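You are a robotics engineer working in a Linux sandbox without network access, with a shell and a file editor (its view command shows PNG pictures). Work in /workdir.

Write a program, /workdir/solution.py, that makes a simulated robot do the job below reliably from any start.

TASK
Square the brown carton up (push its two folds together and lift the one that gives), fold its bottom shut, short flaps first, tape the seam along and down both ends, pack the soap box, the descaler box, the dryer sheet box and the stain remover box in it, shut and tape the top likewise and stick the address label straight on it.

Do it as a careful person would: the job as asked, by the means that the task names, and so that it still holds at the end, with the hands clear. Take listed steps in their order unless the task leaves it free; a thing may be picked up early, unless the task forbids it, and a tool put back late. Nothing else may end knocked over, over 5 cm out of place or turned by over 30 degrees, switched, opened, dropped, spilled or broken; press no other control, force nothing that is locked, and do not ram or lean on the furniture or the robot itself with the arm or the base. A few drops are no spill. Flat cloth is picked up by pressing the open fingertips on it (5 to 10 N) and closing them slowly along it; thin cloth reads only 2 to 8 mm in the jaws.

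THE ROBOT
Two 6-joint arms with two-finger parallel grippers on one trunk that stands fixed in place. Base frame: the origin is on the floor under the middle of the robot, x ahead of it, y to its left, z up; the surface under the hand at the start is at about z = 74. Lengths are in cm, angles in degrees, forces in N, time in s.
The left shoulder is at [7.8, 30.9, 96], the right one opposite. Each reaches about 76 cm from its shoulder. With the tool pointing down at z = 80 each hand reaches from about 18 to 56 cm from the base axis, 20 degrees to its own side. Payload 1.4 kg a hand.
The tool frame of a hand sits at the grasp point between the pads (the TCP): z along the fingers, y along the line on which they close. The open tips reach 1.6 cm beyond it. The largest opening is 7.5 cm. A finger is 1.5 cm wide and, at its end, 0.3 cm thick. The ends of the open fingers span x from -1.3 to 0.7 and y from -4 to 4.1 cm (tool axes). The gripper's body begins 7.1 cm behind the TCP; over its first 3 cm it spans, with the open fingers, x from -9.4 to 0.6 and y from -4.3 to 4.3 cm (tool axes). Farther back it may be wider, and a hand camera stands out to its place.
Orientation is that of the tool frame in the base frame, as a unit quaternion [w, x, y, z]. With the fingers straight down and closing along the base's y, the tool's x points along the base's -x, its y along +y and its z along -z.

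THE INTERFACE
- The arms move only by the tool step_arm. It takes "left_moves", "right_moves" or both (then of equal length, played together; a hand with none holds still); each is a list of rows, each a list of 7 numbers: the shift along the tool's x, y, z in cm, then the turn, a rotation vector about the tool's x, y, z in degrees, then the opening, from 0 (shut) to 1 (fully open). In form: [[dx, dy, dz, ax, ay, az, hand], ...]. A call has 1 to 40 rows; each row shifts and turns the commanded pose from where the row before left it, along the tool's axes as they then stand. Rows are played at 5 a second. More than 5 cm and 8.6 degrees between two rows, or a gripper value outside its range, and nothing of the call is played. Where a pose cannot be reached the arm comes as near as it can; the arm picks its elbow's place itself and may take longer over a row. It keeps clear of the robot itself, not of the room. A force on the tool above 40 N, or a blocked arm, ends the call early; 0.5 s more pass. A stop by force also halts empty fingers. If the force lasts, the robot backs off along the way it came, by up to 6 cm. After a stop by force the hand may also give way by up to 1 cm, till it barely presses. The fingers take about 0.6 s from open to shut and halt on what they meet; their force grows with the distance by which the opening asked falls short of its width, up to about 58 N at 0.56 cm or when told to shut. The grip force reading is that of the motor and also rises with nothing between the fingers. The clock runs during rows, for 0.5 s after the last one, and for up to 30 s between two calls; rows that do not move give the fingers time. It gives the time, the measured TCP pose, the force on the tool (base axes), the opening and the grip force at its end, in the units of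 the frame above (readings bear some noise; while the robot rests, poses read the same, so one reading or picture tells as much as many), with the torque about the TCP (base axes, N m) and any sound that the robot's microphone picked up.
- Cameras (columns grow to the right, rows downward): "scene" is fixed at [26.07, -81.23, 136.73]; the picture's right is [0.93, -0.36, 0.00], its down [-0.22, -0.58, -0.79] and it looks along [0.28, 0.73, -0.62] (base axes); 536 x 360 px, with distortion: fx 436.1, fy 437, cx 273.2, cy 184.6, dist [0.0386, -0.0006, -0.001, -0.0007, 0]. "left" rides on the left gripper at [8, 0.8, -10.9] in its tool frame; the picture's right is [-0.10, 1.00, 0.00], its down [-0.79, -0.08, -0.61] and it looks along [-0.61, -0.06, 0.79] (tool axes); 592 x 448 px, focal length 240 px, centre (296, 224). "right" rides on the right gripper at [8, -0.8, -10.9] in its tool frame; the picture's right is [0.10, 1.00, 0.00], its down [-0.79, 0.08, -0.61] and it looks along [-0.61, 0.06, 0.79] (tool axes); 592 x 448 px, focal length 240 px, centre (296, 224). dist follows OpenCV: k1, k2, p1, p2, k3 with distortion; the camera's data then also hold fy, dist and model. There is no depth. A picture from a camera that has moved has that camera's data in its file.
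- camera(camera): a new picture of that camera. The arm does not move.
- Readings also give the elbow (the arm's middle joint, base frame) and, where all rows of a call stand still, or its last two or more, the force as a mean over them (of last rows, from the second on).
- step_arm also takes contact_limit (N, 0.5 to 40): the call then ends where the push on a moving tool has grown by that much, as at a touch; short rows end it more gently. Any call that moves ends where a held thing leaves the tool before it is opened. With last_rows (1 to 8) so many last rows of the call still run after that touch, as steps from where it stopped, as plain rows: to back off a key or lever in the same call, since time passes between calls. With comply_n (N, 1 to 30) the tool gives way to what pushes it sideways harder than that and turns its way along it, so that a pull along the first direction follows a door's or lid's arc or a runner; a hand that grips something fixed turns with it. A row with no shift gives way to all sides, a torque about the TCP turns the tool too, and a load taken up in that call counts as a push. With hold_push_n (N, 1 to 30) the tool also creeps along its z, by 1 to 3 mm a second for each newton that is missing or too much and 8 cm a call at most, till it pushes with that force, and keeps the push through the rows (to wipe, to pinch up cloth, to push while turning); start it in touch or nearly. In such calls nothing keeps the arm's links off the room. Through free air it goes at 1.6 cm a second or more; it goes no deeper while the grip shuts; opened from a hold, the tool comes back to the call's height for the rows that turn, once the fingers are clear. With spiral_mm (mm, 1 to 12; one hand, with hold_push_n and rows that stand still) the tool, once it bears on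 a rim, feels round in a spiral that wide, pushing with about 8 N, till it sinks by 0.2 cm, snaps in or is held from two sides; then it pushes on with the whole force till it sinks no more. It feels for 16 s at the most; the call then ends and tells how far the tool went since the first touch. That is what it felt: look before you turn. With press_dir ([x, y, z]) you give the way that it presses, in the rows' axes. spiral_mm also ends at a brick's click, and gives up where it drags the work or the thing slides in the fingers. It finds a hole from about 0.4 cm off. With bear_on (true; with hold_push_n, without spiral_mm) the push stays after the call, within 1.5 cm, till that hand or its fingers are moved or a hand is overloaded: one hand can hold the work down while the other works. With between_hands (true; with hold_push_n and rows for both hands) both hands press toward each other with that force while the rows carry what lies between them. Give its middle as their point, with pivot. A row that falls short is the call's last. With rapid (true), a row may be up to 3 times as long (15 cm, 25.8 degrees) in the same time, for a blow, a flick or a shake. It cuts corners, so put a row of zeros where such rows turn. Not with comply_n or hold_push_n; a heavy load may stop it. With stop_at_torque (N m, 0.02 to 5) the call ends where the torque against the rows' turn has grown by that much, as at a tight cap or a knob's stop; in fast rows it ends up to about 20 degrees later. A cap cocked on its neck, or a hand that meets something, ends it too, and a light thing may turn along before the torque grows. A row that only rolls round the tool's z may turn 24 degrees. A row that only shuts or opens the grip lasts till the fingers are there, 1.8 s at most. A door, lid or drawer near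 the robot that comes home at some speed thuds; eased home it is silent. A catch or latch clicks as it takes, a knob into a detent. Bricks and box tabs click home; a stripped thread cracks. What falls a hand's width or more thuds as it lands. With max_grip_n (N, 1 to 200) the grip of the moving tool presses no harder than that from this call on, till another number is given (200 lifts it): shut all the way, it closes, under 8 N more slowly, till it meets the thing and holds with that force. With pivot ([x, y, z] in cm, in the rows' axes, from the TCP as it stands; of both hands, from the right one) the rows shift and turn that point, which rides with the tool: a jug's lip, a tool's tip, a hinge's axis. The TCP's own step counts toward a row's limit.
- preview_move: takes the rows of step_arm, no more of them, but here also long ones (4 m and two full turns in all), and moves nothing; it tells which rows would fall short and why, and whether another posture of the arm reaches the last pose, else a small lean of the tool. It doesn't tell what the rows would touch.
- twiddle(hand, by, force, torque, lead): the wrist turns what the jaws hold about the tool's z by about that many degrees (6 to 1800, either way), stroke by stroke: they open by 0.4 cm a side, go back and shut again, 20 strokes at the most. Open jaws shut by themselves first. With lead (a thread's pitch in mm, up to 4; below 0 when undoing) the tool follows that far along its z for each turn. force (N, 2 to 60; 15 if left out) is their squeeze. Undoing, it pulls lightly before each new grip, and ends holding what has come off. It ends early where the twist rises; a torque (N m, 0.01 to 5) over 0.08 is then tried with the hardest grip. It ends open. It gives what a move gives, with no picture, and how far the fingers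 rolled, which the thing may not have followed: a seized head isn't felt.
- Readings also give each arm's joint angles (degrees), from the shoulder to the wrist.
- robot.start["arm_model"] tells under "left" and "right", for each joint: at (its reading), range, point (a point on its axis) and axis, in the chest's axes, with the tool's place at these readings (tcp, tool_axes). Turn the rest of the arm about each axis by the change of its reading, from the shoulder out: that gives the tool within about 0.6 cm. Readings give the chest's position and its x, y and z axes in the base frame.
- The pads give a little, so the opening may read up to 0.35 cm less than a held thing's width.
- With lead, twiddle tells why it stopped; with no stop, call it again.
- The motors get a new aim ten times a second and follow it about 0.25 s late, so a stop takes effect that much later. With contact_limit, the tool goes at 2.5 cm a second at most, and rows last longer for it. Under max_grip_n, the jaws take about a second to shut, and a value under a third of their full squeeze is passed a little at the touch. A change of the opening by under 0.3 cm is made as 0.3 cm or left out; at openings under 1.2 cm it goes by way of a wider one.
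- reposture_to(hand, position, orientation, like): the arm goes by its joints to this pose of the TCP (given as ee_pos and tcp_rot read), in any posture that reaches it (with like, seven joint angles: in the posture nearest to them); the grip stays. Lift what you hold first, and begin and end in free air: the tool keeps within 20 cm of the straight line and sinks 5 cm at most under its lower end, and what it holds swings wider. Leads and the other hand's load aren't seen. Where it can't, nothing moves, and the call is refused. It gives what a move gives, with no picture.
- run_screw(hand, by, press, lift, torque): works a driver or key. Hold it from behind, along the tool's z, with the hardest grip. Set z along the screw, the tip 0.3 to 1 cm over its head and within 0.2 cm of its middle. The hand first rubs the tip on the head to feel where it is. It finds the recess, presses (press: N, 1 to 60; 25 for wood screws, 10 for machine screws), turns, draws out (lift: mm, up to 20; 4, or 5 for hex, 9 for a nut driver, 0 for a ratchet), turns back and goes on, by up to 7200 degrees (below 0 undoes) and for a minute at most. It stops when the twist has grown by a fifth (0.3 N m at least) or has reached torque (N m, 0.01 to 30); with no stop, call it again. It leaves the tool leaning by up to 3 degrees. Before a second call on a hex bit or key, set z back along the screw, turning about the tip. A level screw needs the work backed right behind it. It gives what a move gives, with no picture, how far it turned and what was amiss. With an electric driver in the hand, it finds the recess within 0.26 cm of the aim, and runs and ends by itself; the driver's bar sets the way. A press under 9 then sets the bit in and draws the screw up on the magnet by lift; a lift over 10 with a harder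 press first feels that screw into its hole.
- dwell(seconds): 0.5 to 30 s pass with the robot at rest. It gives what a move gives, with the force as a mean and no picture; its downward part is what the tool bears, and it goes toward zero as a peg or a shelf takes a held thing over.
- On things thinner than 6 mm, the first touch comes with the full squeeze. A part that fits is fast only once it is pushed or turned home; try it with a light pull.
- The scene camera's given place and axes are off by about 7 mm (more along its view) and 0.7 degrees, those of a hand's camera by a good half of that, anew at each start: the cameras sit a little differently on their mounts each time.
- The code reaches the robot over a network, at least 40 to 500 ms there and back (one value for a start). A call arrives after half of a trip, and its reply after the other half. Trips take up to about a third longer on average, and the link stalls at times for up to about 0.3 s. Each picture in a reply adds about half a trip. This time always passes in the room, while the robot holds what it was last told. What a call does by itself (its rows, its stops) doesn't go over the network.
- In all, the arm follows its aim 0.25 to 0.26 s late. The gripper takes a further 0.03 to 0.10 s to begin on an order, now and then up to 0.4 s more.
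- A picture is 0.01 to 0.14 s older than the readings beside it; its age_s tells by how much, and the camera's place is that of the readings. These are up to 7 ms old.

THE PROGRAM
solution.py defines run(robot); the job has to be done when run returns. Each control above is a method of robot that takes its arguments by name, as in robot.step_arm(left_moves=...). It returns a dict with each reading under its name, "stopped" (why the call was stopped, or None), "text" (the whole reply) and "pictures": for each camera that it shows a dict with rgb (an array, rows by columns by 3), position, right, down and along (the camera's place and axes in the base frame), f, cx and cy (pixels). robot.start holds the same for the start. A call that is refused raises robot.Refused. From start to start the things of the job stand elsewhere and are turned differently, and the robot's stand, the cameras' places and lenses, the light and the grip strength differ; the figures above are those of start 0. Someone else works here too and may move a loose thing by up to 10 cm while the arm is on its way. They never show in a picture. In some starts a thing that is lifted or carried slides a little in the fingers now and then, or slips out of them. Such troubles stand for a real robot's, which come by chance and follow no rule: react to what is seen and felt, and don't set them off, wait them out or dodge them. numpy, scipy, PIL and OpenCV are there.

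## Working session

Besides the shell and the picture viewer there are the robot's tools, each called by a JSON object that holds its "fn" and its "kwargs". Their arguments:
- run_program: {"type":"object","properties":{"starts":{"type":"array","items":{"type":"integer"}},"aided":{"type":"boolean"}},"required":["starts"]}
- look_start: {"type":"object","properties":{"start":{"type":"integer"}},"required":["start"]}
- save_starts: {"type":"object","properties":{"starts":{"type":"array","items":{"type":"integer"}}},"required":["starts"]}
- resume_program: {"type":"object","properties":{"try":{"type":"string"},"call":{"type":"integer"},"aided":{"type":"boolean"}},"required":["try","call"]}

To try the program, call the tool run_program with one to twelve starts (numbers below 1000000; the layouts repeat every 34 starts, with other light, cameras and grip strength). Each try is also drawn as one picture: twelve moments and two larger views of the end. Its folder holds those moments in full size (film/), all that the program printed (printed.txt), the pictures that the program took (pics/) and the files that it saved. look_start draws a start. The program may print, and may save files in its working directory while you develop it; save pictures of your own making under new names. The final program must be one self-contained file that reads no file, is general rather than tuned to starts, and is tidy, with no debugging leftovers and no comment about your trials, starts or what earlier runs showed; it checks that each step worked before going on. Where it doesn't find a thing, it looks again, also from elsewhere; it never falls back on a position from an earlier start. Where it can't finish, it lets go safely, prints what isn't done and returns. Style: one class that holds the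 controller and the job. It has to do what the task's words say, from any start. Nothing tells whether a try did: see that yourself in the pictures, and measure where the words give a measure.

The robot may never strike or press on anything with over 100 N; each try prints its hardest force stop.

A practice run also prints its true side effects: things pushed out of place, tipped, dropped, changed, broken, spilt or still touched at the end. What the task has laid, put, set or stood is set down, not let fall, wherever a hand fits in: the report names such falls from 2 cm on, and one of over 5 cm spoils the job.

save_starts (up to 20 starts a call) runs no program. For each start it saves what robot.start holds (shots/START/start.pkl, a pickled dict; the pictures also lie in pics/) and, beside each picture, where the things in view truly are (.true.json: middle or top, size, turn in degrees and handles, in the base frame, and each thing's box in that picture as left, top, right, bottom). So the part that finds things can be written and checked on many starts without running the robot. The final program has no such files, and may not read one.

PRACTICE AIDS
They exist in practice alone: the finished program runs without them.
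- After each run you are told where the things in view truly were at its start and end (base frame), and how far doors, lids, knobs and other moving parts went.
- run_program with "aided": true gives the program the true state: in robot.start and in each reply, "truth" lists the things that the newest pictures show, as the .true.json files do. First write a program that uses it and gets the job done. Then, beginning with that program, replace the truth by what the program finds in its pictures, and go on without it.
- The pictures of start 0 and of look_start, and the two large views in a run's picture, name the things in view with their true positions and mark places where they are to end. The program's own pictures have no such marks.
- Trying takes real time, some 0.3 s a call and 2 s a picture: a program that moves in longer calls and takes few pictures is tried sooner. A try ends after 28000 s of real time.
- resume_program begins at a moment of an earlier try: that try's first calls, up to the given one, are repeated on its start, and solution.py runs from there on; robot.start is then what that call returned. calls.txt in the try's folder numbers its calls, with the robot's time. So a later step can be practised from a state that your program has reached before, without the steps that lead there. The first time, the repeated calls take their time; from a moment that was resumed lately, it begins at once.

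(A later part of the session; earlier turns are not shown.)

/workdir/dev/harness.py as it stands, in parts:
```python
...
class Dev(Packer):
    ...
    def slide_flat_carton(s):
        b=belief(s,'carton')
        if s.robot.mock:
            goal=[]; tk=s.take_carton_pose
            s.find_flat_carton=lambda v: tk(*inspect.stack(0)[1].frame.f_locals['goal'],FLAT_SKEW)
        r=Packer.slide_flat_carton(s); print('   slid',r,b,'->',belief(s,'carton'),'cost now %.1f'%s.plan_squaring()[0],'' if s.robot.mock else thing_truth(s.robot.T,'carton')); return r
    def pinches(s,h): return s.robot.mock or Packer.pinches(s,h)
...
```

{"fn": "run_program", "kwargs": {"starts": [348,369,383,388,389,374,386,404,393,405], "aided": true}}

```text
start 348: the program ran to its end; ended at 79 s after 38 calls; force stops 0; side effects: none; picture: runs/095_start348/film.png
truly, at the start (base frame, cm): brown carton middle [42.9, -8.9, 74.2], turned -62.0 degrees; soap box middle [52.6, 30.6, 75.6], turned 129.0 degrees; brown carton inside top [39.0, -11.0, 81.8], turned -62.0 degrees; descaler box middle [39.1, 27.6, 76.1], turned -132.0 degrees; dryer sheet box middle [44.2, 13.9, 75.8], turned -144.0 degrees; stain remover box middle [62.4, -6.6, 75.8], turned 93.0 degrees; address label middle [66.0, 19.9, 81.5], turned -112.0 degrees; brown carton left bottom flap middle [34.0, -10.3, 74.8], turned to 0.0 degrees (shut 90.0, open 0.0); brown carton front bottom flap middle [35.1, -13.1, 74.2], turned to 0.0 degrees (shut 90.0, open 0.0); brown carton left wall middle [41.5, -6.3, 74.8], turned to 2.0 degrees (shut 90.0, open 0.0); brown carton left top flap middle [49.0, -2.3, 74.8], turned to 0.0 degrees (shut 90.0, open 0.0); pump housing middle [42.5, 51.0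, 77.2], turned -90.0 degrees; brown carton front top flap middle [50.8, -4.8, 74.2], turned to 0.0 degrees (shut 90.0, open 0.0); brown carton back bottom flap middle [42.1, -26.4, 75.1], turned to 0.0 degrees (shut 90.0, open 0.0); brown carton back wall middle [50.0, -22.2, 75.1], turned to 178.0 degrees (shut 90.0, open 0.0); brown carton back top flap middle [57.8, -18.0, 75.1], turned to 0.0 degrees (shut 90.0, open 0.0)
truly, at the end (base frame, cm): brown carton middle [45.7, -6.3, 74.2], turned -90.0 degrees; soap box middle [52.6, 30.6, 75.6], turned 129.0 degrees; brown carton inside top [41.3, -6.4, 81.8], turned -90.0 degrees; descaler box middle [39.1, 27.6, 76.1], turned -132.0 degrees; dryer sheet box middle [44.2, 13.9, 75.8], turned -144.0 degrees; stain remover box middle [62.4, -6.6, 75.8], turned 93.0 degrees; address label middle [66.0, 19.9, 81.5], turned -112.0 degrees; brown carton left bottom flap middle [37.2, 3.9, 81.9], turned to -0.1 degrees (shut 90.0, open 0.0); brown carton back bottom flap middle [36.9, -7.2, 89.5], turned to 0.1 degrees (shut 90.0, open 0.0); brown carton right bottom flap middle [37.3, -17.5, 81.8], turned to 0.2 degrees (shut 90.0, open 0.0); brown carton left wall middle [45.7, 4.0, 81.9], turned to 87.0 degrees (shut 90.0, open 0.0); brown carton back wall middle [45.7, -7.1, 89.5], turned to 93.0 degrees (shut 90.0, open 0.0); brown carton right wall middle [45.8, -17.4, 81.9], turned to 87.0 degrees (shut 90.0, open 0.0); brown carton left top flap middle [54.2, 3.9, 81.9], turned to 1.1 degrees (shut 90.0, open 0.0); brown carton back top flap middle [54.6, -7.0, 89.5], turned to 0.1 degrees (shut 90.0, open 0.0); brown carton right top flap middle [54.3, -17.3, 81.8], turned to -0.0 degrees (shut 90.0, open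 0.0)
truly, parts that move: brown carton left bottom flap turns from 90 (shut) to 0 (open) degrees: 0 at the start, -0.1 to 0 on the way, -0.1 at the end; brown carton front bottom flap turns from 90 (shut) to 0 (open) degrees: 0 at the start, 0 to 0.3 on the way, 0.3 at the end; brown carton left wall turns from 90 (shut) to 0 (open) degrees: 2 at the start, 2 to 135 on the way, 87 at the end; brown carton left top flap turns from 90 (shut) to 0 (open) degrees: 0 at the start, 0 to 1.5 on the way, 1.1 at the end; brown carton front top flap turns from 90 (shut) to 0 (open) degrees: 0 at the start, 0 to 0 on the way, 0 at the end; brown carton back bottom flap turns from 90 (shut) to 0 (open) degrees: 0 at the start, 0 to 0.1 on the way, 0.1 at the end; brown carton back wall turns from 90 (shut) to 0 (open) degrees: 178 at the start, 45 to 178 on the way, 93 at the end; brown carton back top flap turns from 90 (shut) to 0 (open) degrees: 0 at the start, 0 to 0.1 on the way, 0.1 at the end

start 369: the program ran to its end; ended at 158 s after 87 calls; force stops 0; side effects: none; picture: runs/095_start369/film.png
truly, at the start (base frame, cm): brown carton middle [46.6, -11.2, 74.2], turned -62.0 degrees; soap box middle [48.2, 6.8, 75.6], turned 3.0 degrees; brown carton inside top [42.7, -13.3, 81.8], turned -62.0 degrees; descaler box middle [35.6, 7.1, 76.1], turned -98.0 degrees; dryer sheet box middle [39.1, 17.9, 75.8], turned 86.0 degrees; stain remover box middle [67.1, -6.9, 75.8], turned 49.0 degrees; address label middle [60.4, 11.4, 81.5], turned -118.0 degrees; brown carton left bottom flap middle [37.7, -12.5, 74.8], turned to 0.0 degrees (shut 90.0, open 0.0); brown carton front bottom flap middle [38.8, -15.4, 74.2], turned to 0.0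 degrees (shut 90.0, open 0.0); brown carton left wall middle [45.2, -8.5, 74.8], turned to 2.0 degrees (shut 90.0, open 0.0); brown carton back bottom flap middle [45.9, -28.6, 75.1], turned to 0.0 degrees (shut 90.0, open 0.0); brown carton left top flap middle [52.6, -4.5, 74.8], turned to 0.0 degrees (shut 90.0, open 0.0); brown carton right bottom flap middle [47.6, -31.0, 74.4], turned to -0.0 degrees (shut 90.0, open 0.0); brown carton back wall middle [53.7, -24.4, 75.1], turned to 178.0 degrees (shut 90.0, open 0.0); brown carton front top flap middle [54.4, -6.9, 74.2], turned to 0.0 degrees (shut 90.0, open 0.0); label feeder middle [62.7, 10.2, 77.7], turned -118.0 degrees
truly, at the end (base frame, cm): brown carton middle [44.9, -12.5, 74.2], turned -95.0 degrees; soap box middle [44.1, 31.1, 75.6], turned 30.0 degrees; brown carton inside top [40.4, -12.1, 81.8], turned -95.0 degrees; descaler box middle [49.7, 22.2, 76.1], turned -60.0 degrees; dryer sheet box middle [39.1, 17.9, 75.8], turned 86.0 degrees; stain remover box middle [67.1, -6.9, 75.8], turned 49.0 degrees; address label middle [60.4, 11.4, 81.5], turned -118.0 degrees; brown carton left bottom flap middle [37.4, -1.3, 81.9], turned to -0.1 degrees (shut 90.0, open 0.0); brown carton right bottom flap middle [35.4, -22.6, 81.8], turned to 0.1 degrees (shut 90.0, open 0.0); brown carton back bottom flap middle [36.0, -12.2, 89.5], turned to 0.1 degrees (shut 90.0, open 0.0); brown carton left wall middle [45.8, -2.1, 81.9], turned to 88.2 degrees (shut 90.0, open 0.0); brown carton back wall middle [44.8, -12.9, 89.5], turned to 91.8 degrees (shut 90.0, open 0.0); brown carton right wall middle [43.9, -23.4, 81.9], turned to 88.2 degrees (shut 90.0, open 0.0); brown carton left top flap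 middle [54.3, -2.9, 81.9], turned to 1.0 degrees (shut 90.0, open 0.0); brown carton back top flap middle [53.7, -13.7, 89.5], turned to 0.1 degrees (shut 90.0, open 0.0); brown carton right top flap middle [52.4, -24.1, 81.8], turned to -0.0 degrees (shut 90.0, open 0.0)
truly, parts that move: brown carton left bottom flap turns from 90 (shut) to 0 (open) degrees: 0 at the start, -0.1 to 0 on the way, -0.1 at the end; brown carton front bottom flap turns from 90 (shut) to 0 (open) degrees: 0 at the start, 0 to 0.5 on the way, 0.4 at the end; brown carton left wall turns from 90 (shut) to 0 (open) degrees: 2 at the start, 2 to 135 on the way, 88.2 at the end; brown carton back bottom flap turns from 90 (shut) to 0 (open) degrees: 0 at the start, 0 to 0.1 on the way, 0.1 at the end; brown carton left top flap turns from 90 (shut) to 0 (open) degrees: 0 at the start, 0 to 1.3 on the way, 1 at the end; brown carton right bottom flap turns from 90 (shut) to 0 (open) degrees: -0 at the start, -0 to 0.1 on the way, 0.1 at the end; brown carton back wall turns from 90 (shut) to 0 (open) degrees: 178 at the start, 45 to 178 on the way, 91.8 at the end; brown carton front top flap turns from 90 (shut) to 0 (open) degrees: 0 at the start, 0 to 0 on the way, 0 at the end

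start 383: the program ran to its end; ended at 174 s after 76 calls; force stops 0; side effects: none; picture: runs/095_start383/film.png
truly, at the start (base frame, cm): soap box middle [47.8, 6.8, 75.6], turned 13.0 degrees; brown carton inside top [41.8, -13.7, 81.8], turned -68.0 degrees; descaler box middle [43.4, 22.3, 76.1], turned 71.0 degrees; dryer sheet box middle [51.6, 28.0, 75.8], turned 92.0 degrees; stain remover box middle [64.0, 2.1, 75.8], turned 178.0 degrees; address label middle [70.2, 17.1, 81.5], turned -79.0 degrees; brown carton left bottom flap middle [36.9, -12.5, 74.8], turned to 0.0 degrees (shut 90.0, open 0.0); brown carton front bottom flap middle [37.7, -15.4, 74.2], turned to 0.0 degrees (shut 90.0, open 0.0); brown carton left wall middle [44.7, -9.2, 74.8], turned to 2.0 degrees (shut 90.0, open 0.0); pump housing middle [47.5, 46.0, 77.2], turned -90.0 degrees; brown carton back bottom flap middle [43.4, -29.3, 75.1], turned to 0.0 degrees (shut 90.0, open 0.0); brown carton right bottom flap middle [44.9, -31.9, 74.4], turned to -0.0 degrees (shut 90.0, open 0.0); brown carton back wall middle [51.6, -25.9, 75.1], turned to 178.0 degrees (shut 90.0, open 0.0); brown carton right wall middle [52.8, -28.7, 74.4], turned to 2.0 degrees (shut 90.0, open 0.0); brown carton left top flap middle [52.6, -6.0, 74.8], turned to 0.0 degrees (shut 90.0, open 0.0); pump gasket middle [54.9, 66.0, 81.3], turned -90.0 degrees
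truly, at the end (base frame, cm): brown carton middle [46.9, -9.4, 74.2], turned -85.0 degrees; soap box middle [50.1, 13.7, 75.6], turned 30.0 degrees; brown carton inside top [42.5, -9.8, 81.8], turned -85.0 degrees; descaler box middle [43.4, 22.3, 76.1], turned 71.0 degrees; dryer sheet box middle [51.6, 28.0, 75.8], turned 92.0 degrees; stain remover box middle [41.4, 34.6, 75.8], turned -150.0 degrees; address label middle [70.2, 17.1, 81.5], turned -79.0 degrees; brown carton right bottom flap middle [39.4, -20.9, 81.8], turned to -0.0 degrees (shut 90.0, open 0.0); brown carton left bottom flap middle [37.5, 0.4, 81.9], turned to -0.1 degrees (shut 90.0, open 0.0); brown carton back bottom flap middle [38.1, -10.4, 89.5], turned to 0.1 degrees (shut 90.0, open 0.0); brown carton left wall middle [45.9, 1.2, 81.9], turned to 89.3 degrees (shut 90.0, open 0.0); brown carton right wall middle [47.9, -20.1, 81.9], turned to 89.3 degrees (shut 90.0, open 0.0); brown carton back wall middle [46.9, -9.6, 89.5], turned to 90.7 degrees (shut 90.0, open 0.0); brown carton left top flap middle [54.4, 1.9, 81.9], turned to 1.1 degrees (shut 90.0, open 0.0); brown carton back top flap middle [55.8, -8.8, 89.6], turned to -0.3 degrees (shut 90.0, open 0.0); brown carton right top flap middle [56.3, -19.4, 81.8], turned to -0.0 degrees (shut 90.0, open 0.0)
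truly, parts that move: brown carton left bottom flap turns from 90 (shut) to 0 (open) degrees: 0 at the start, -0.1 to 0 on the way, -0.1 at the end; brown carton front bottom flap turns from 90 (shut) to 0 (open) degrees: 0 at the start, 0 to 0.5 on the way, 0.5 at the end; brown carton left wall turns from 90 (shut) to 0 (open) degrees: 2 at the start, 2 to 135 on the way, 89.3 at the end; brown carton back bottom flap turns from 90 (shut) to 0 (open) degrees: 0 at the start, 0 to 0.1 on the way, 0.1 at the end; brown carton right bottom flap turns from 90 (shut) to 0 (open) degrees: -0 at the start, -0 to -0 on the way, -0 at the end; brown carton back wall turns from 90 (shut) to 0 (open) degrees: 178 at the start, 45 to 178 on the way, 90.7 at the end; brown carton right wall turns from 90 (shut) to 0 (open) degrees: 2 at the start, 2 to 135 on the way, 89.3 at the end; brown carton left top flap turns from 90 (shut) to 0 (open) degrees: 0 at the start, 0 to 1.4 on the way, 1.1 at the end

start 388: the program ran to its end; ended at 110 s after 51 calls; force stops 0; side effects: none; picture: runs/095_start388/film.png
truly, at the start (base frame, cm): brown carton middle [47.0, -15.1, 74.2], turned -74.0 degrees; soap box middle [44.5, 4.3, 75.6], turned 6.0 degrees; brown carton inside top [42.7, -16.3, 81.8], turned -74.0 degrees; descaler box middle [48.9, 23.3, 76.1], turned 90.0 degrees; dryer sheet box middle [45.1, 12.7, 75.8], turned -161.0 degrees; stain remover box middle [67.8, -8.4, 75.8], turned -22.0 degrees; address label middle [58.6, 21.6, 81.5], turned -76.0 degrees; brown carton left bottom flap middle [38.0, -14.5, 74.8], turned to 0.0 degrees (shut 90.0, open 0.0); brown carton front bottom flap middle [38.5, -17.5, 74.2], turned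 to 0.0 degrees (shut 90.0, open 0.0); brown carton left wall middle [46.2, -12.2, 74.8], turned to 2.0 degrees (shut 90.0, open 0.0); brown carton back bottom flap middle [42.5, -32.0, 75.1], turned to 0.0 degrees (shut 90.0, open 0.0); pump housing middle [42.5, 46.0, 77.2], turned -90.0 degrees; brown carton right bottom flap middle [43.7, -34.8, 74.4], turned to -0.0 degrees (shut 90.0, open 0.0); brown carton back wall middle [51.0, -29.6, 75.1], turned to 178.0 degrees (shut 90.0, open 0.0); brown carton right wall middle [51.8, -32.5, 74.4], turned to 2.0 degrees (shut 90.0, open 0.0); brown carton left top flap middle [54.4, -10.0, 74.8], turned to 0.0 degrees (shut 90.0, open 0.0)
truly, at the end (base frame, cm): brown carton middle [45.9, -10.8, 74.2], turned -95.0 degrees; soap box middle [39.3, 21.7, 75.6], turned -61.0 degrees; brown carton inside top [41.5, -10.4, 81.8], turned -95.0 degrees; stain remover box middle [67.8, -8.4, 75.8], turned -22.0 degrees; address label middle [58.6, 21.6, 81.5], turned -76.0 degrees; brown carton left bottom flap middle [38.4, 0.3, 81.9], turned to -0.1 degrees (shut 90.0, open 0.0); brown carton back bottom flap middle [37.0, -10.5, 89.5], turned to 0.1 degrees (shut 90.0, open 0.0); brown carton right bottom flap middle [36.5, -20.9, 81.8], turned to 0.1 degrees (shut 90.0, open 0.0); brown carton left wall middle [46.8, -0.4, 81.9], turned to 88.2 degrees (shut 90.0, open 0.0); brown carton back wall middle [45.9, -11.3, 89.5], turned to 91.8 degrees (shut 90.0, open 0.0); brown carton right wall middle [44.9, -21.7, 81.9], turned to 88.2 degrees (shut 90.0, open 0.0); brown carton left top flap middle [55.3, -1.3, 81.9], turned to 1.0 degrees (shut 90.0, open 0.0); brown carton back top flap middle [54.7, -12.1, 89.5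], turned to 0.1 degrees (shut 90.0, open 0.0); brown carton right top flap middle [53.4, -22.5, 81.8], turned to -0.0 degrees (shut 90.0, open 0.0); brown carton front bottom flap middle [37.1, -10.0, 74.2], turned to 0.4 degrees (shut 90.0, open 0.0); label feeder middle [61.1, 22.3, 77.7], turned -76.0 degrees
truly, parts that move: brown carton left bottom flap turns from 90 (shut) to 0 (open) degrees: 0 at the start, -0.1 to 0 on the way, -0.1 at the end; brown carton front bottom flap turns from 90 (shut) to 0 (open) degrees: 0 at the start, 0 to 0.4 on the way, 0.4 at the end; brown carton left wall turns from 90 (shut) to 0 (open) degrees: 2 at the start, 2 to 135 on the way, 88.2 at the end; brown carton back bottom flap turns from 90 (shut) to 0 (open) degrees: 0 at the start, 0 to 0.1 on the way, 0.1 at the end; brown carton right bottom flap turns from 90 (shut) to 0 (open) degrees: -0 at the start, -0 to 0.1 on the way, 0.1 at the end; brown carton back wall turns from 90 (shut) to 0 (open) degrees: 178 at the start, 45 to 178 on the way, 91.8 at the end; brown carton right wall turns from 90 (shut) to 0 (open) degrees: 2 at the start, 2 to 135 on the way, 88.2 at the end; brown carton left top flap turns from 90 (shut) to 0 (open) degrees: 0 at the start, 0 to 1.4 on the way, 1 at the end

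start 389: the program ran to its end; ended at 464 s after 220 calls; force stops 1, the hardest at 40 N; side effects: none; picture: runs/095_start389/film.png
truly, at the start (base frame, cm): brown carton middle [40.0, -17.0, 74.2], turned -68.0 degrees; soap box middle [28.0, 8.0, 75.6], turned 99.0 degrees; brown carton inside top [35.9, -18.7, 81.8], turned -68.0 degrees; descaler box middle [39.0, 13.5, 76.1], turned 116.0 degrees; dryer sheet box middle [37.0, 0.8, 75.8], turned -86.0 degrees; stain remover box middle [54.5, -1.3, 75.8], turned 100.0 degrees; address label middle [52.6, 11.5, 81.5], turned -64.0 degrees; brown carton left bottom flap middle [31.0, -17.4, 74.8], turned to 0.0 degrees (shut 90.0, open 0.0); brown carton front bottom flap middle [31.8, -20.4, 74.2], turned to 0.0 degrees (shut 90.0, open 0.0); brown carton left wall middle [38.8, -14.2, 74.8], turned to 2.0 degrees (shut 90.0, open 0.0); brown carton back bottom flap middle [37.5, -34.2, 75.1], turned to 0.0 degrees (shut 90.0, open 0.0); brown carton back wall middle [45.7, -30.8, 75.1], turned to 178.0 degrees (shut 90.0, open 0.0); brown carton left top flap middle [46.7, -10.9, 74.8], turned to 0.0 degrees (shut 90.0, open 0.0); brown carton front top flap middle [48.2, -13.6, 74.2], turned to 0.0 degrees (shut 90.0, open 0.0); brown carton back top flap middle [53.9, -27.4, 75.1], turned to 0.0 degrees (shut 90.0, open 0.0); label feeder middle [54.9, 12.6, 77.7], turned -64.0 degrees
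truly, at the end (base frame, cm): brown carton middle [42.0, -19.0, 74.2], turned -87.0 degrees; soap box middle [28.0, 8.0, 75.6], turned 99.0 degrees; brown carton inside top [37.5, -19.2, 81.8], turned -87.0 degrees; descaler box middle [39.0, 13.5, 76.1], turned 116.0 degrees; dryer sheet box middle [28.8, 22.5, 75.8], turned 30.0 degrees; stain remover box middle [49.9, 25.7, 75.8], turned -152.0 degrees; address label middle [52.6, 11.5, 81.5], turned -64.0 degrees; brown carton left bottom flap middle [33.4, -16.3, 74.8], turned to 0.0 degrees (shut 90.0, open 0.0); brown carton front bottom flap middle [33.1, -19.4, 74.2], turned to 0.0 degrees (shut 90.0, open 0.0); brown carton left wall middle [41.9, -16.0, 74.8], turned to 2.0 degrees (shut 90.0, open 0.0); pump housing middle [32.5, 41.0, 77.2], turned -90.0 degrees; brown carton back bottom flap middle [33.8, -34.3, 75.1], turned to 0.0 degrees (shut 90.0, open 0.0); brown carton left top flap middle [50.3, -15.6, 74.8], turned to 0.0 degrees (shut 90.0, open 0.0); brown carton back wall middle [42.7, -33.9, 75.1], turned to 178.0 degrees (shut 90.0, open 0.0); brown carton front top flap middle [50.9, -18.6, 74.2], turned to 0.0 degrees (shut 90.0, open 0.0); scrap tray middle [44.4, 42.0, 75.2], turned -90.0 degrees
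truly, parts that move: brown carton left bottom flap turns from 90 (shut) to 0 (open) degrees: 0 at the start, 0 to 0 on the way, 0 at the end; brown carton front bottom flap turns from 90 (shut) to 0 (open) degrees: 0 at the start, 0 to 0 on the way, 0 at the end; brown carton left wall turns from 90 (shut) to 0 (open) degrees: 2 at the start, 2 to 2 on the way, 2 at the end; brown carton back bottom flap turns from 90 (shut) to 0 (open) degrees: 0 at the start, 0 to 0 on the way, 0 at the end; brown carton back wall turns from 90 (shut) to 0 (open) degrees: 178 at the start, 178 to 178 on the way, 178 at the end; brown carton left top flap turns from 90 (shut) to 0 (open) degrees: 0 at the start, 0 to 0 on the way, 0 at the end; brown carton front top flap turns from 90 (shut) to 0 (open) degrees: 0 at the start, 0 to 0 on the way, 0 at the end; brown carton back top flap turns from 90 (shut) to 0 (open) degrees: 0 at the start, 0 to 0 on the way, 0 at the end
FAILED square_up the folds did not give

start 374: the program ran to its end; ended at 157 s after 75 calls; force stops 0; side effects: none; picture: runs/095_start374/film.png
truly, at the start (base frame, cm): soap box middle [41.6, 1.5, 75.6], turned 46.0 degrees; brown carton inside top [47.8, -19.9, 81.8], turned -90.0 degrees; descaler box middle [49.3, 18.7, 76.1], turned -100.0 degrees; dryer sheet box middle [51.9, 5.2, 75.8], turned -90.0 degrees; stain remover box middle [53.4, -5.3, 75.8], turned 174.0 degrees; address label middle [62.2, 14.0, 81.5], turned -75.0 degrees; pump housing middle [42.5, 41.0, 77.2], turned -90.0 degrees; brown carton left bottom flap middle [43.7, -16.9, 74.8], turned to 0.0 degrees (shut 90.0, open 0.0); brown carton front bottom flap middle [43.3, -19.9, 74.2],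 turned to 0.0 degrees (shut 90.0, open 0.0); pump gasket middle [49.9, 61.0, 81.3], turned -90.0 degrees; brown carton left wall middle [52.2, -16.9, 74.8], turned to 2.0 degrees (shut 90.0, open 0.0); brown carton back bottom flap middle [43.4, -34.9, 75.1], turned to 0.0 degrees (shut 90.0, open 0.0); scrap tray middle [54.4, 42.0, 75.2], turned -90.0 degrees; brown carton right bottom flap middle [43.8, -37.9, 74.4], turned to -0.0 degrees (shut 90.0, open 0.0); brown carton back wall middle [52.3, -34.9, 75.1], turned to 178.0 degrees (shut 90.0, open 0.0); brown carton left top flap middle [60.7, -16.9, 74.8], turned to 0.0 degrees (shut 90.0, open 0.0)
truly, at the end (base frame, cm): brown carton middle [48.6, -15.4, 74.2], turned -95.0 degrees; soap box middle [39.0, 6.8, 75.6], turned -29.0 degrees; brown carton inside top [44.2, -15.0, 81.8], turned -95.0 degrees; descaler box middle [49.3, 18.7, 76.1], turned -100.0 degrees; dryer sheet box middle [38.4, 21.7, 75.8], turned 60.0 degrees; address label middle [62.2, 14.0, 81.5], turned -75.0 degrees; brown carton left bottom flap middle [41.1, -4.3, 81.9], turned to 0.3 degrees (shut 90.0, open 0.0); brown carton back bottom flap middle [39.7, -15.1, 89.5], turned to 0.1 degrees (shut 90.0, open 0.0); brown carton right bottom flap middle [39.1, -25.5, 81.8], turned to -0.0 degrees (shut 90.0, open 0.0); brown carton left wall middle [49.6, -5.0, 81.9], turned to 88.1 degrees (shut 90.0, open 0.0); brown carton back wall middle [48.6, -15.9, 89.5], turned to 91.9 degrees (shut 90.0, open 0.0); brown carton right wall middle [47.6, -26.3, 81.9], turned to 88.1 degrees (shut 90.0, open 0.0); brown carton left top flap middle [58.1, -5.9, 81.9], turned to 1.0 degrees (shut 90.0, open 0.0); brown carton back top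 flap middle [57.4, -16.8, 89.5], turned to 0.1 degrees (shut 90.0, open 0.0); brown carton right top flap middle [56.1, -27.1, 81.8], turned to -0.0 degrees (shut 90.0, open 0.0); brown carton front bottom flap middle [39.8, -14.6, 74.2], turned to 0.3 degrees (shut 90.0, open 0.0)
truly, parts that move: brown carton left bottom flap turns from 90 (shut) to 0 (open) degrees: 0 at the start, 0 to 0.4 on the way, 0.3 at the end; brown carton front bottom flap turns from 90 (shut) to 0 (open) degrees: 0 at the start, 0 to 0.4 on the way, 0.3 at the end; brown carton left wall turns from 90 (shut) to 0 (open) degrees: 2 at the start, 2 to 135 on the way, 88.1 at the end; brown carton back bottom flap turns from 90 (shut) to 0 (open) degrees: 0 at the start, 0 to 0.1 on the way, 0.1 at the end; brown carton right bottom flap turns from 90 (shut) to 0 (open) degrees: -0 at the start, -0 to -0 on the way, -0 at the end; brown carton back wall turns from 90 (shut) to 0 (open) degrees: 178 at the start, 45 to 178 on the way, 91.9 at the end; brown carton left top flap turns from 90 (shut) to 0 (open) degrees: 0 at the start, 0 to 1.4 on the way, 1 at the end; brown carton right wall turns from 90 (shut) to 0 (open) degrees: 2 at the start, 2 to 135 on the way, 88.1 at the end

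start 386: the program ran to its end; ended at 127 s after 64 calls; force stops 0; side effects: none; picture: runs/095_start386/film.png
truly, at the start (base frame, cm): brown carton middle [52.4, -21.5, 74.2], turned -90.0 degrees; soap box middle [44.9, -3.5, 75.6], turned -2.0 degrees; brown carton inside top [47.9, -21.5, 81.8], turned -90.0 degrees; descaler box middle [48.1, 14.3, 76.1], turned 3.0 degrees; dryer sheet box middle [54.8, 2.3, 75.8], turned -74.0 degrees; stain remover box middle [72.5, -8.1, 75.8], turned -169.0 degrees; address label middle [66.9, 5.5, 81.5], turned -90.0 degrees; pump housing middle [47.5, 36.0, 77.2], turned -90.0 degrees; brown carton left bottom flap middle [43.9, -18.5, 74.8], turned to 0.0 degrees (shut 90.0, open 0.0); brown carton front bottom flap middle [43.5, -21.5, 74.2], turned to 0.0 degrees (shut 90.0, open 0.0); pump gasket middle [54.9, 56.0, 81.3], turned -90.0 degrees; brown carton back bottom flap middle [43.5, -36.5, 75.1], turned to 0.0 degrees (shut 90.0, open 0.0); scrap tray middle [59.4, 37.0, 75.2], turned -90.0 degrees; brown carton left wall middle [52.4, -18.5, 74.8], turned to 2.0 degrees (shut 90.0, open 0.0); brown carton right bottom flap middle [43.9, -39.5, 74.4], turned to -0.0 degrees (shut 90.0, open 0.0); brown carton back wall middle [52.4, -36.5, 75.1], turned to 178.0 degrees (shut 90.0, open 0.0)
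truly, at the end (base frame, cm): brown carton middle [49.0, -15.3, 74.2], turned -94.0 degrees; soap box middle [56.3, 21.6, 75.6], turned -28.0 degrees; brown carton inside top [44.5, -14.9, 81.8], turned -94.0 degrees; descaler box middle [48.1, 14.3, 76.1], turned 3.0 degrees; dryer sheet box middle [44.3, 21.7, 75.8], turned 1.0 degrees; stain remover box middle [72.5, -8.1, 75.8], turned -169.0 degrees; address label middle [66.9, 5.5, 81.5], turned -90.0 degrees; brown carton left bottom flap middle [41.3, -4.3, 81.9], turned to -0.1 degrees (shut 90.0, open 0.0); brown carton back bottom flap middle [40.1, -15.2, 89.5], turned to 0.1 degrees (shut 90.0, open 0.0); brown carton right bottom flap middle [39.7, -25.6, 81.8], turned to -0.0 degrees (shut 90.0, open 0.0); brown carton left wall middle [49.8, -4.9, 81.9], turned to 87.8 degrees (shut 90.0, open 0.0); brown carton back wall middle [48.9, -15.8, 89.5], turned to 92.2 degrees (shut 90.0, open 0.0); brown carton right wall middle [48.1, -26.2, 81.9], turned to 87.8 degrees (shut 90.0, open 0.0); brown carton left top flap middle [58.2, -5.6, 81.9], turned to 1.2 degrees (shut 90.0, open 0.0); brown carton back top flap middle [57.8, -16.5, 89.5], turned to 0.1 degrees (shut 90.0, open 0.0); brown carton right top flap middle [56.6, -26.9, 81.8], turned to -0.0 degrees (shut 90.0, open 0.0)
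truly, parts that move: brown carton left bottom flap turns from 90 (shut) to 0 (open) degrees: 0 at the start, -0.1 to 0 on the way, -0.1 at the end; brown carton front bottom flap turns from 90 (shut) to 0 (open) degrees: 0 at the start, 0 to 0.2 on the way, 0.1 at the end; brown carton back bottom flap turns from 90 (shut) to 0 (open) degrees: 0 at the start, 0 to 0.1 on the way, 0.1 at the end; brown carton left wall turns from 90 (shut) to 0 (open) degrees: 2 at the start, 2 to 135 on the way, 87.8 at the end; brown carton right bottom flap turns from 90 (shut) to 0 (open) degrees: -0 at the start, -0 to -0 on the way, -0 at the end; brown carton back wall turns from 90 (shut) to 0 (open) degrees: 178 at the start, 45 to 178 on the way, 92.2 at the end; brown carton right wall turns from 90 (shut) to 0 (open) degrees: 2 at the start, 2 to 135 on the way, 87.8 at the end; brown carton right top flap turns from 90 (shut) to 0 (open) degrees: -0 at the start, -0 to -0 on the way, -0 at the end

start 404: the program ran to its end; ended at 123 s after 59 calls; force stops 0; side effects: none; picture: runs/095_start404/film.png
truly, at the start (base frame, cm): brown carton middle [49.3, -17.2, 74.2], turned -83.0 degrees; soap box middle [42.0, 21.1, 75.6], turned 101.0 degrees; brown carton inside top [44.9, -17.8, 81.8], turned -83.0 degrees; descaler box middle [36.3, -1.3, 76.1], turned -130.0 degrees; dryer sheet box middle [47.5, 7.6, 75.8], turned 154.0 degrees; stain remover box middle [68.0, -3.0, 75.8], turned -156.0 degrees; address label middle [63.0, 11.2, 81.5], turned -117.0 degrees; brown carton left bottom flap middle [40.5, -15.3, 74.8], turned to 0.0 degrees (shut 90.0, open 0.0); brown carton front bottom flap middle [40.5, -18.3, 74.2], turned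 to 0.0 degrees (shut 90.0, open 0.0); brown carton left wall middle [48.9, -14.2, 74.8], turned to 2.0 degrees (shut 90.0, open 0.0); pump housing middle [42.5, 41.0, 77.2], turned -90.0 degrees; brown carton back bottom flap middle [42.4, -33.2, 75.1], turned to 0.0 degrees (shut 90.0, open 0.0); brown carton back wall middle [51.2, -32.1, 75.1], turned to 178.0 degrees (shut 90.0, open 0.0); brown carton left top flap middle [57.3, -13.2, 74.8], turned to 0.0 degrees (shut 90.0, open 0.0); brown carton front top flap middle [58.1, -16.1, 74.2], turned to 0.0 degrees (shut 90.0, open 0.0); brown carton back top flap middle [60.0, -31.0, 75.1], turned to 0.0 degrees (shut 90.0, open 0.0)
truly, at the end (base frame, cm): brown carton middle [46.9, -15.4, 74.2], turned -92.0 degrees; soap box middle [42.0, 21.1, 75.6], turned 101.0 degrees; descaler box middle [34.9, 8.4, 76.1], turned -128.0 degrees; dryer sheet box middle [47.5, 7.6, 75.8], turned 154.0 degrees; stain remover box middle [68.0, -3.0, 75.8], turned -156.0 degrees; address label middle [63.0, 11.2, 81.5], turned -117.0 degrees; brown carton right bottom flap middle [38.1, -26.0, 81.8], turned to -0.0 degrees (shut 90.0, open 0.0); brown carton left bottom flap middle [38.7, -4.7, 81.9], turned to -0.1 degrees (shut 90.0, open 0.0); brown carton back bottom flap middle [38.0, -15.6, 89.5], turned to 0.0 degrees (shut 90.0, open 0.0); brown carton left wall middle [47.2, -4.9, 81.9], turned to 88.2 degrees (shut 90.0, open 0.0); brown carton right wall middle [46.6, -26.3, 81.9], turned to 88.2 degrees (shut 90.0, open 0.0); brown carton back wall middle [46.9, -15.8, 89.5], turned to 91.8 degrees (shut 90.0, open 0.0); brown carton left top flap middle [55.7, -5.3, 81.9], turned to 1.1 degrees (shut 90.0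, open 0.0); brown carton right top flap middle [55.1, -26.6, 81.8], turned to -0.0 degrees (shut 90.0, open 0.0); brown carton back top flap middle [55.8, -16.1, 89.5], turned to 0.0 degrees (shut 90.0, open 0.0); brown carton front bottom flap middle [38.0, -15.1, 74.2], turned to 0.5 degrees (shut 90.0, open 0.0)
truly, parts that move: brown carton left bottom flap turns from 90 (shut) to 0 (open) degrees: 0 at the start, -0.1 to 0 on the way, -0.1 at the end; brown carton front bottom flap turns from 90 (shut) to 0 (open) degrees: 0 at the start, 0 to 0.5 on the way, 0.5 at the end; brown carton left wall turns from 90 (shut) to 0 (open) degrees: 2 at the start, 2 to 135 on the way, 88.2 at the end; brown carton back bottom flap turns from 90 (shut) to 0 (open) degrees: 0 at the start, 0 to 0 on the way, 0 at the end; brown carton back wall turns from 90 (shut) to 0 (open) degrees: 178 at the start, 45 to 178 on the way, 91.8 at the end; brown carton left top flap turns from 90 (shut) to 0 (open) degrees: 0 at the start, 0 to 1.4 on the way, 1.1 at the end; brown carton front top flap turns from 90 (shut) to 0 (open) degrees: 0 at the start, 0 to 0 on the way, 0 at the end; brown carton back top flap turns from 90 (shut) to 0 (open) degrees: 0 at the start, 0 to 0 on the way, 0 at the end

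start 393: the program ran to its end; ended at 126 s after 65 calls; force stops 0; side effects: none; picture: runs/095_start393/film.png
truly, at the start (base frame, cm): brown carton middle [52.4, -16.5, 74.2], turned -90.0 degrees; soap box middle [41.3, 1.0, 75.6], turned 145.0 degrees; brown carton inside top [47.9, -16.5, 81.8], turned -90.0 degrees; descaler box middle [46.7, 18.7, 76.1], turned -14.0 degrees; dryer sheet box middle [51.3, 6.1, 75.8], turned -77.0 degrees; stain remover box middle [71.2, -18.5, 75.8], turned -30.0 degrees; address label middle [66.9, 10.5, 81.5], turned -90.0 degrees; brown carton left bottom flap middle [43.9, -13.5, 74.8], turned to 0.0 degrees (shut 90.0, open 0.0); brown carton front bottom flap middle [43.5, -16.5, 74.2], turned to 0.0 degrees (shut 90.0, open 0.0); brown carton back bottom flap middle [43.5, -31.5, 75.1], turned to 0.0 degrees (shut 90.0, open 0.0); pump housing middle [47.5, 41.0, 77.2], turned -90.0 degrees; brown carton left wall middle [52.4, -13.5, 74.8], turned to 2.0 degrees (shut 90.0, open 0.0); brown carton back wall middle [52.4, -31.5, 75.1], turned to 178.0 degrees (shut 90.0, open 0.0); brown carton left top flap middle [60.9, -13.5, 74.8], turned to 0.0 degrees (shut 90.0, open 0.0); brown carton front top flap middle [61.3, -16.5, 74.2], turned to 0.0 degrees (shut 90.0, open 0.0); brown carton back top flap middle [61.3, -31.5, 75.1], turned to 0.0 degrees (shut 90.0, open 0.0)
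truly, at the end (base frame, cm): brown carton middle [51.1, -14.3, 74.2], turned -93.0 degrees; soap box middle [46.2, 28.3, 75.6], turned -180.0 degrees; brown carton inside top [46.6, -14.1, 81.8], turned -93.0 degrees; descaler box middle [46.6, 18.6, 76.1], turned -15.0 degrees; dryer sheet box middle [55.4, 22.3, 75.8], turned -29.0 degrees; stain remover box middle [71.2, -18.5, 75.8], turned -30.0 degrees; address label middle [66.9, 10.5, 81.5], turned -90.0 degrees; brown carton left bottom flap middle [43.0, -3.5, 81.9], turned to -0.1 degrees (shut 90.0, open 0.0); brown carton right bottom flap middle [42.1, -24.9, 81.8], turned to -0.0 degrees (shut 90.0, open 0.0); brown carton back bottom flap middle [42.2, -14.5, 89.5], turned to 0.0 degrees (shut 90.0, open 0.0); brown carton left wall middle [51.5, -3.9, 81.9], turned to 87.7 degrees (shut 90.0, open 0.0); brown carton right wall middle [50.6, -25.3, 81.9], turned to 87.7 degrees (shut 90.0, open 0.0); brown carton back wall middle [51.0, -14.9, 89.5], turned to 92.3 degrees (shut 90.0, open 0.0); brown carton left top flap middle [60.0, -4.3, 81.9], turned to -0.1 degrees (shut 90.0, open 0.0); brown carton right top flap middle [59.1, -25.6, 81.8], turned to -0.0 degrees (shut 90.0, open 0.0); brown carton back top flap middle [59.9, -15.2, 89.5], turned to 0.0 degrees (shut 90.0, open 0.0)
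truly, parts that move: brown carton left bottom flap turns from 90 (shut) to 0 (open) degrees: 0 at the start, -0.1 to 0 on the way, -0.1 at the end; brown carton front bottom flap turns from 90 (shut) to 0 (open) degrees: 0 at the start, 0 to 0.8 on the way, 0.7 at the end; brown carton back bottom flap turns from 90 (shut) to 0 (open) degrees: 0 at the start, 0 to 0 on the way, 0 at the end; brown carton left wall turns from 90 (shut) to 0 (open) degrees: 2 at the start, 2 to 135 on the way, 87.7 at the end; brown carton back wall turns from 90 (shut) to 0 (open) degrees: 178 at the start, 45 to 178 on the way, 92.3 at the end; brown carton left top flap turns from 90 (shut) to 0 (open) degrees: 0 at the start, -0.1 to 0 on the way, -0.1 at the end; brown carton front top flap turns from 90 (shut) to 0 (open) degrees: 0 at the start, 0 to 0 on the way, 0 at the end; brown carton back top flap turns from 90 (shut) to 0 (open) degrees: 0 at the start, 0 to 0 on the way, 0 at the end

start 405: the program ran to its end; ended at 100 s after 54 calls; force stops 0; side effects: none; picture: runs/095_start405/film.png
truly, at the start (base frame, cm): soap box middle [30.9, 27.6, 75.6], turned 11.0 degrees; brown carton inside top [26.5, -11.8, 81.8], turned -89.0 degrees; descaler box middle [44.2, 21.8, 76.1], turned 0.0 degrees; dryer sheet box middle [36.7, 6.1, 75.8], turned 80.0 degrees; stain remover box middle [52.7, -1.2, 75.8], turned 115.0 degrees; address label middle [56.0, 17.1, 81.5], turned -91.0 degrees; pump housing middle [32.5, 46.0, 77.2], turned -90.0 degrees; brown carton left wall middle [30.9, -8.8, 74.8], turned to 2.0 degrees (shut 90.0, open 0.0); brown carton left bottom flap middle [22.5, -8.8, 74.8], turned to 0.0 degrees (shut 90.0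, open 0.0); brown carton front bottom flap middle [22.1, -11.9, 74.2], turned to 0.0 degrees (shut 90.0, open 0.0); brown carton left top flap middle [39.4, -8.7, 74.8], turned to 0.0 degrees (shut 90.0, open 0.0); brown carton front top flap middle [39.9, -11.7, 74.2], turned to 0.0 degrees (shut 90.0, open 0.0); brown carton back wall middle [31.1, -26.8, 75.1], turned to 178.0 degrees (shut 90.0, open 0.0); brown carton back bottom flap middle [22.2, -26.9, 75.1], turned to 0.0 degrees (shut 90.0, open 0.0); brown carton back top flap middle [40.0, -26.7, 75.1], turned to 0.0 degrees (shut 90.0, open 0.0); brown carton right wall middle [31.2, -29.8, 74.4], turned to 2.0 degrees (shut 90.0, open 0.0)
truly, at the end (base frame, cm): brown carton middle [29.6, -10.5, 74.2], turned -94.0 degrees; soap box middle [30.9, 27.6, 75.6], turned 11.0 degrees; descaler box middle [44.2, 21.8, 76.1], turned 0.0 degrees; stain remover box middle [52.6, 4.0, 75.8], turned 148.0 degrees; address label middle [56.0, 17.1, 81.5], turned -91.0 degrees; brown carton back bottom flap middle [20.7, -10.5, 89.5], turned to 0.1 degrees (shut 90.0, open 0.0); brown carton right bottom flap middle [20.5, -20.9, 81.8], turned to 0.0 degrees (shut 90.0, open 0.0); brown carton back wall middle [29.6, -11.0, 89.5], turned to 92.1 degrees (shut 90.0, open 0.0); brown carton left bottom flap middle [21.8, 0.4, 81.9], turned to -0.1 degrees (shut 90.0, open 0.0); brown carton right wall middle [29.0, -21.4, 81.9], turned to 87.9 degrees (shut 90.0, open 0.0); brown carton left wall middle [30.3, -0.1, 81.9], turned to 87.9 degrees (shut 90.0, open 0.0); brown carton back top flap middle [38.5, -11.6, 89.5], turned to 0.1 degrees (shut 90.0, open 0.0); brown carton left top flap middle [38.8, -0.7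, 81.9], turned to 1.1 degrees (shut 90.0, open 0.0); brown carton right top flap middle [37.4, -21.9, 81.8], turned to -0.0 degrees (shut 90.0, open 0.0); brown carton front bottom flap middle [20.8, -9.9, 74.2], turned to 0.5 degrees (shut 90.0, open 0.0); brown carton front top flap middle [38.5, -11.0, 74.2], turned to 0.0 degrees (shut 90.0, open 0.0)
truly, parts that move: brown carton left wall turns from 90 (shut) to 0 (open) degrees: 2 at the start, 2 to 135 on the way, 87.9 at the end; brown carton left bottom flap turns from 90 (shut) to 0 (open) degrees: 0 at the start, -0.1 to 0 on the way, -0.1 at the end; brown carton front bottom flap turns from 90 (shut) to 0 (open) degrees: 0 at the start, 0 to 0.5 on the way, 0.5 at the end; brown carton left top flap turns from 90 (shut) to 0 (open) degrees: 0 at the start, 0 to 1.3 on the way, 1.1 at the end; brown carton front top flap turns from 90 (shut) to 0 (open) degrees: 0 at the start, 0 to 0 on the way, 0 at the end; brown carton back wall turns from 90 (shut) to 0 (open) degrees: 178 at the start, 45 to 178 on the way, 92.1 at the end; brown carton back bottom flap turns from 90 (shut) to 0 (open) degrees: 0 at the start, 0 to 0.1 on the way, 0.1 at the end; brown carton back top flap turns from 90 (shut) to 0 (open) degrees: 0 at the start, 0 to 0.1 on the way, 0.1 at the end
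```

```bash
cd /workdir && for d in runs/095_start*; do echo "$d: $(grep -E ' span |slid' $d/log.txt | sed 's/  */ /g; s/ span//; s/cost now/c/' | tr '\n' ' ' | cut -c1-420)"; done; grep -E 'open_tube|span|table' runs/095_start389/log.txt | grep -v 'travel\|leave' | sed 's/  */ /g; s/open_tube:\([0-9]*\)[^ ]*/\1/' | cut -c1-170 | head -50
```

```text
runs/095_start348: #11 travel:618/slide_flat_carton:1091/square_up:1041 L[39.8 -2. 80.5] e0.5 F1 g0.00 C[ 46.5 -15.6 74.7] y118 uz-0 w-0 sk88  #12 travel:618/slide_flat_carton:1091/square_up:1041 R[ 53.8 -28.5 80. ] e0.3 F5 g0.00 C[ 46.5 -15.6 74.7] y118 uz-0 w-0 sk88  #13 slide_flat_carton:1098/square_up:1041 L[47.8 -0.4 76. ] e3.3 F9 g0.00 R[ 46.8 -30.7 75.1] e4.5 F7 g0.00 C[ 46.6 -16.1 74.7] y92 uz-0 w-0 sk88  #14 slide_flat_carton:
runs/095_start369: #60 travel:618/slide_flat_carton:1091/square_up:1041 L[43. -4.6 80. ] e0.2 F5 g0.00 C[ 50.1 -17.8 74.7] y118 uz-0 w-0 sk88  #61 travel:618/slide_flat_carton:1091/square_up:1041 R[ 56.8 -31.2 80.3] e0.5 F2 g0.00 C[ 50.1 -17.8 74.7] y118 uz-0 w-0 sk88  #62 slide_flat_carton:1098/square_up:1041 L[46. -6.1 75.1] e3.0 F6 g0.00 R[ 44.8 -35.8 75.2] e4.8 F9 g0.00 C[ 45.8 -21.4 74.7] y89 uz-0 w-0 sk88  #63 slide_flat_carton:1
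runs/095_start374: #48 travel:618/slide_flat_carton:1091/square_up:1041 L[ 42.7 -12.5 80.4] e0.5 F5 g1.10 C[ 52.3 -27.4 74.6] y90 uz0 w-0 sk88  #49 travel:618/slide_flat_carton:1091/square_up:1041 R[ 51. -42.3 80.2] e0.2 F5 g0.00 C[ 52.3 -27.4 74.6] y90 uz0 w0 sk88  #50 slide_flat_carton:1098/square_up:1041 L[39.9 -9.3 74.8] e6.4 F7 g0.05 R[ 47.8 -39.1 74.9] e4.0 F8 g0.00 C[ 49.3 -24.5 74.6] y89 uz0 w0 sk88  #51 slide_flat_carton:1099/
runs/095_start383: #24 travel:618/slide_flat_carton:1091/square_up:1041 L[42.5 -5.2 79.8] e0.3 F5 g1.78 C[ 48.8 -19. 74.7] y113 uz0 w-0 sk88  #25 travel:618/slide_flat_carton:1091/square_up:1041 R[ 53.7 -33.3 80.2] e0.3 F4 g0.00 C[ 48.8 -19. 74.7] y113 uz0 w0 sk88  #26 slide_flat_carton:1098/square_up:1041 L[46.2 -1.6 74.6] e3.5 F4 g0.00 R[ 49.7 -31.5 74.9] e3.7 F9 g0.00 C[ 48.7 -17. 74.7] y98 uz0 w1 sk88  #27 slide_flat_carton:1099/sq
runs/095_start386: #37 travel:618/slide_flat_carton:1091/square_up:1041 L[ 52.7 -14.4 80.3] e0.5 F3 g0.00 C[ 52.4 -29. 74.7] y90 uz-0 w0 sk88  #38 travel:618/slide_flat_carton:1091/square_up:1041 R[ 51.8 -44.8 80.1] e0.4 F4 g0.00 C[ 52.4 -29. 74.6] y90 uz1 w-0 sk88  #39 slide_flat_carton:1098/square_up:1041 L[49.4 -9.2 74.8] e8.5 F7 g0.00 R[ 50. -39.5 75.4] e4.9 F8 g0.00 C[ 50. -24.1 74.6] y91 uz1 w-0 sk88  #40 slide_flat_carton:1099/s
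runs/095_start388: #24 travel:618/slide_flat_carton:1091/square_up:1041 L[44.6 -7.9 80.3] e0.4 F2 g0.95 C[ 49. -22.4 74.7] y106 uz-0 w-0 sk88  #25 travel:618/slide_flat_carton:1091/square_up:1041 R[ 52.3 -36.9 80.3] e0.4 F2 g0.00 C[ 49. -22.4 74.7] y106 uz-0 w-0 sk88  #26 slide_flat_carton:1098/square_up:1041 L[46.5 -4.2 74.9] e5.7 F7 g0.00 R[ 45.8 -34.4 75.2] e4.6 F9 g0.00 C[ 46.8 -19.6 74.7] y89 uz-0 w-0 sk88  #27 slide_flat_carton:1
runs/095_start389: #47 travel:618/slide_flat_carton:1091/square_up:1041 L[ 35.4 -11.9 80.2] e0.3 F3 g0.03 C[ 42.9 -23.9 74.7] y112 uz-0 w0 sk88  #48 travel:618/slide_flat_carton:1091/square_up:1041 R[ 47.1 -39.7 80.1] e0.2 F1 g0.00 C[ 42.9 -23.9 74.7] y112 uz-0 w0 sk88  #49 slide_flat_carton:1098/square_up:1041 L[ 42.8 -10.5 75. ] e3.7 F6 g0.03 R[ 40.4 -41.3 74.8] e3.4 F8 g0.00 C[ 43.7 -24.9 74.7] y87 uz-0 w-0 sk88  #50 slide_flat_cart
runs/095_start393: #38 travel:618/slide_flat_carton:1091/square_up:1041 L[52.4 -8.9 80.1] e0.2 F5 g2.06 C[ 52.4 -24. 74.7] y90 uz-0 w-0 sk88  #39 travel:618/slide_flat_carton:1091/square_up:1041 R[ 52.3 -39.5 80.1] e0.4 F3 g0.00 C[ 52.4 -24. 74.7] y90 uz-0 w-0 sk88  #40 slide_flat_carton:1098/square_up:1041 L[52.2 -6.7 74.9] e7.8 F8 g0.00 R[ 52.9 -37.2 75.6] e4.5 F10 g0.00 C[ 52.3 -22.2 74.7] y92 uz-0 w-0 sk88  #41 slide_flat_carton:10
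runs/095_start404: #32 travel:618/slide_flat_carton:1091/square_up:1041 L[47.9 -9.9 80.5] e0.6 F6 g0.00 C[ 50.2 -24.7 74.7] y97 uz-0 w0 sk88  #33 travel:618/slide_flat_carton:1091/square_up:1041 R[ 51.4 -39.9 80.1] e0.2 F1 g0.00 C[ 50.2 -24.7 74.7] y97 uz-0 w0 sk88  #34 slide_flat_carton:1098/square_up:1041 L[47.1 -7.3 75.5] e7.4 F9 g0.00 R[ 47.3 -37.4 75.3] e5.3 F8 g0.00 C[ 48.1 -22.8 74.7] y91 uz-0 w-0 sk88  #35 slide_flat_carton:109
runs/095_start405:  35.1 rise 0.17  34.2  34.0  33.7 
#61 1133 L[43.5 -6.1 74. ] e3.0 F6 g0.00 R[ 40.2 -45.6 76.9] e4.3 F14 g1.43 C[ 43.7 -24.9 74.6] y86 uz1 w0 sk88 
 table left -0.14 lag 2.62
 table right 2.44 lag 4.11
#62 1137 L[ 42.7 -10.3 74.4] e1.4 F4 g0.00 R[ 39.6 -39.6 75.8] e1.1 F4 g1.48 C[ 43.5 -27.2 74.7] y88 uz1 w-0 sk88 
 span 28.6 rise 0.28
#79 1133 L[43. -8.3 74.1] e3.3 F8 g0.00 R[ 40.1 -47.9 78.4] e5.9 F20 g1.35 C[ 43.5 -27.2 74.6] y88 uz0 w0 sk88 
 table left -0.04 lag 2.85
 table right 3.97 lag 5.72
#80 1137 L[ 42.5 -11.6 74.4] e2.3 F8 g0.00 R[ 39.5 -41.2 76.4] e1.5 F5 g1.40 C[ 42.7 -28.4 74.7] y94 uz0 w0 sk88 
 span 29.0 rise 0.25
#106 1133 L[41.2 -7.5 74.1] e3.2 F7 g0.00 R[ 40.7 -47. 78.1] e5.7 F19 g0.90 C[ 42.6 -26.3 74.6] y90 uz1 w0 sk88 
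 table left -0.05 lag 2.70
 table right 3.77 lag 5.51
#107 1137 L[ 40.6 -11.7 74.5] e1.1 F4 g0.00 R[ 39.7 -40.8 75.8] e1.3 F4 g0.95 C[ 42.5 -28.3 74.7] y91 uz1 w-0 sk88 
 span 28.4 rise 0.33
#133 1133 L[40.5 -7.4 74.1] e3.2 F7 g0.00 R[ 41.1 -46.9 78.8] e6.3 F20 g1.82 C[ 42.4 -26.1 74.6] y92 uz1 w0 sk88 
 table left -0.09 lag 2.62
 table right 4.23 lag 6.00
#134 1137 L[ 40.1 -11.6 74.5] e0.9 F7 g0.00 R[ 39.7 -40.7 76.1] e1.3 F3 g1.90 C[ 42.4 -28.1 74.7] y93 uz1 w-0 sk88 
 span 28.2 rise 0.37
#160 1133 L[40. -7.1 74.1] e3.2 F7 g0.00 R[ 41.2 -46.4 77.7] e5.4 F17 g0.45 C[ 42.2 -26. 74.6] y93 uz0 w1 sk88 
 table left -0.06 lag 2.60
 table right 3.46 lag 5.22
#161 1137 L[39.9 -8.7 74.4] e3.3 F2 g0.00 R[ 40.6 -42.7 76. ] e3.6 F1 g0.55 C[ 42.2 -26. 74.7] y93 uz0 w0 sk88 {'stopped': 'stopped in row 9 (left hand): the force on the
 span 33.5 rise 0.31
#164 lift:1147/1154 L[ 39.5 -17.2 78.7] e0.3 F1 g0.00 R[ 37.5 -31.1 80.3] e0.3 F0 g0.55 C[ 42.3 -26.9 74.7] y94 uz0 w1 sk88 
 span 13.8
#181 1133 L[39.6 -8.1 74.1] e3.3 F6 g0.00 R[ 42.1 -48. 79.2] e6.8 F22 g1.38 C[ 42.3 -26.9 74.6] y94 uz1 w0 sk88 
 table left -0.03 lag 2.70
 table right 4.73 lag 6.57
#182 1137 L[ 39.5 -11.6 74.5] e1.5 F7 g0.00 R[ 40.4 -42. 75.9] e1.8 F4 g1.45 C[ 42.3 -28. 74.7] y94 uz1 w-0 sk88 
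 span 29.6 rise 0.37
#208 1133 L[39.9 -7.1 74. ] e3.1 F5 g0.00 R[ 41.3 -47. 78.8] e6.2 F20 g2.20 C[ 42.3 -25.9 74.6] y93 uz1 w0 sk88 
 table left -0.09 lag 2.58
 table right 4.12 lag 5.92
#209 1137 L[ 39.7 -10.1 74.3] e1.9 F7 g0.00 R[ 40.3 -41.6 75.8] e1.6 F5 g2.30 C[ 42.3 -26.5 74.8] y93 uz2 w-0 sk88 
 span 30.4 rise 0.25
```

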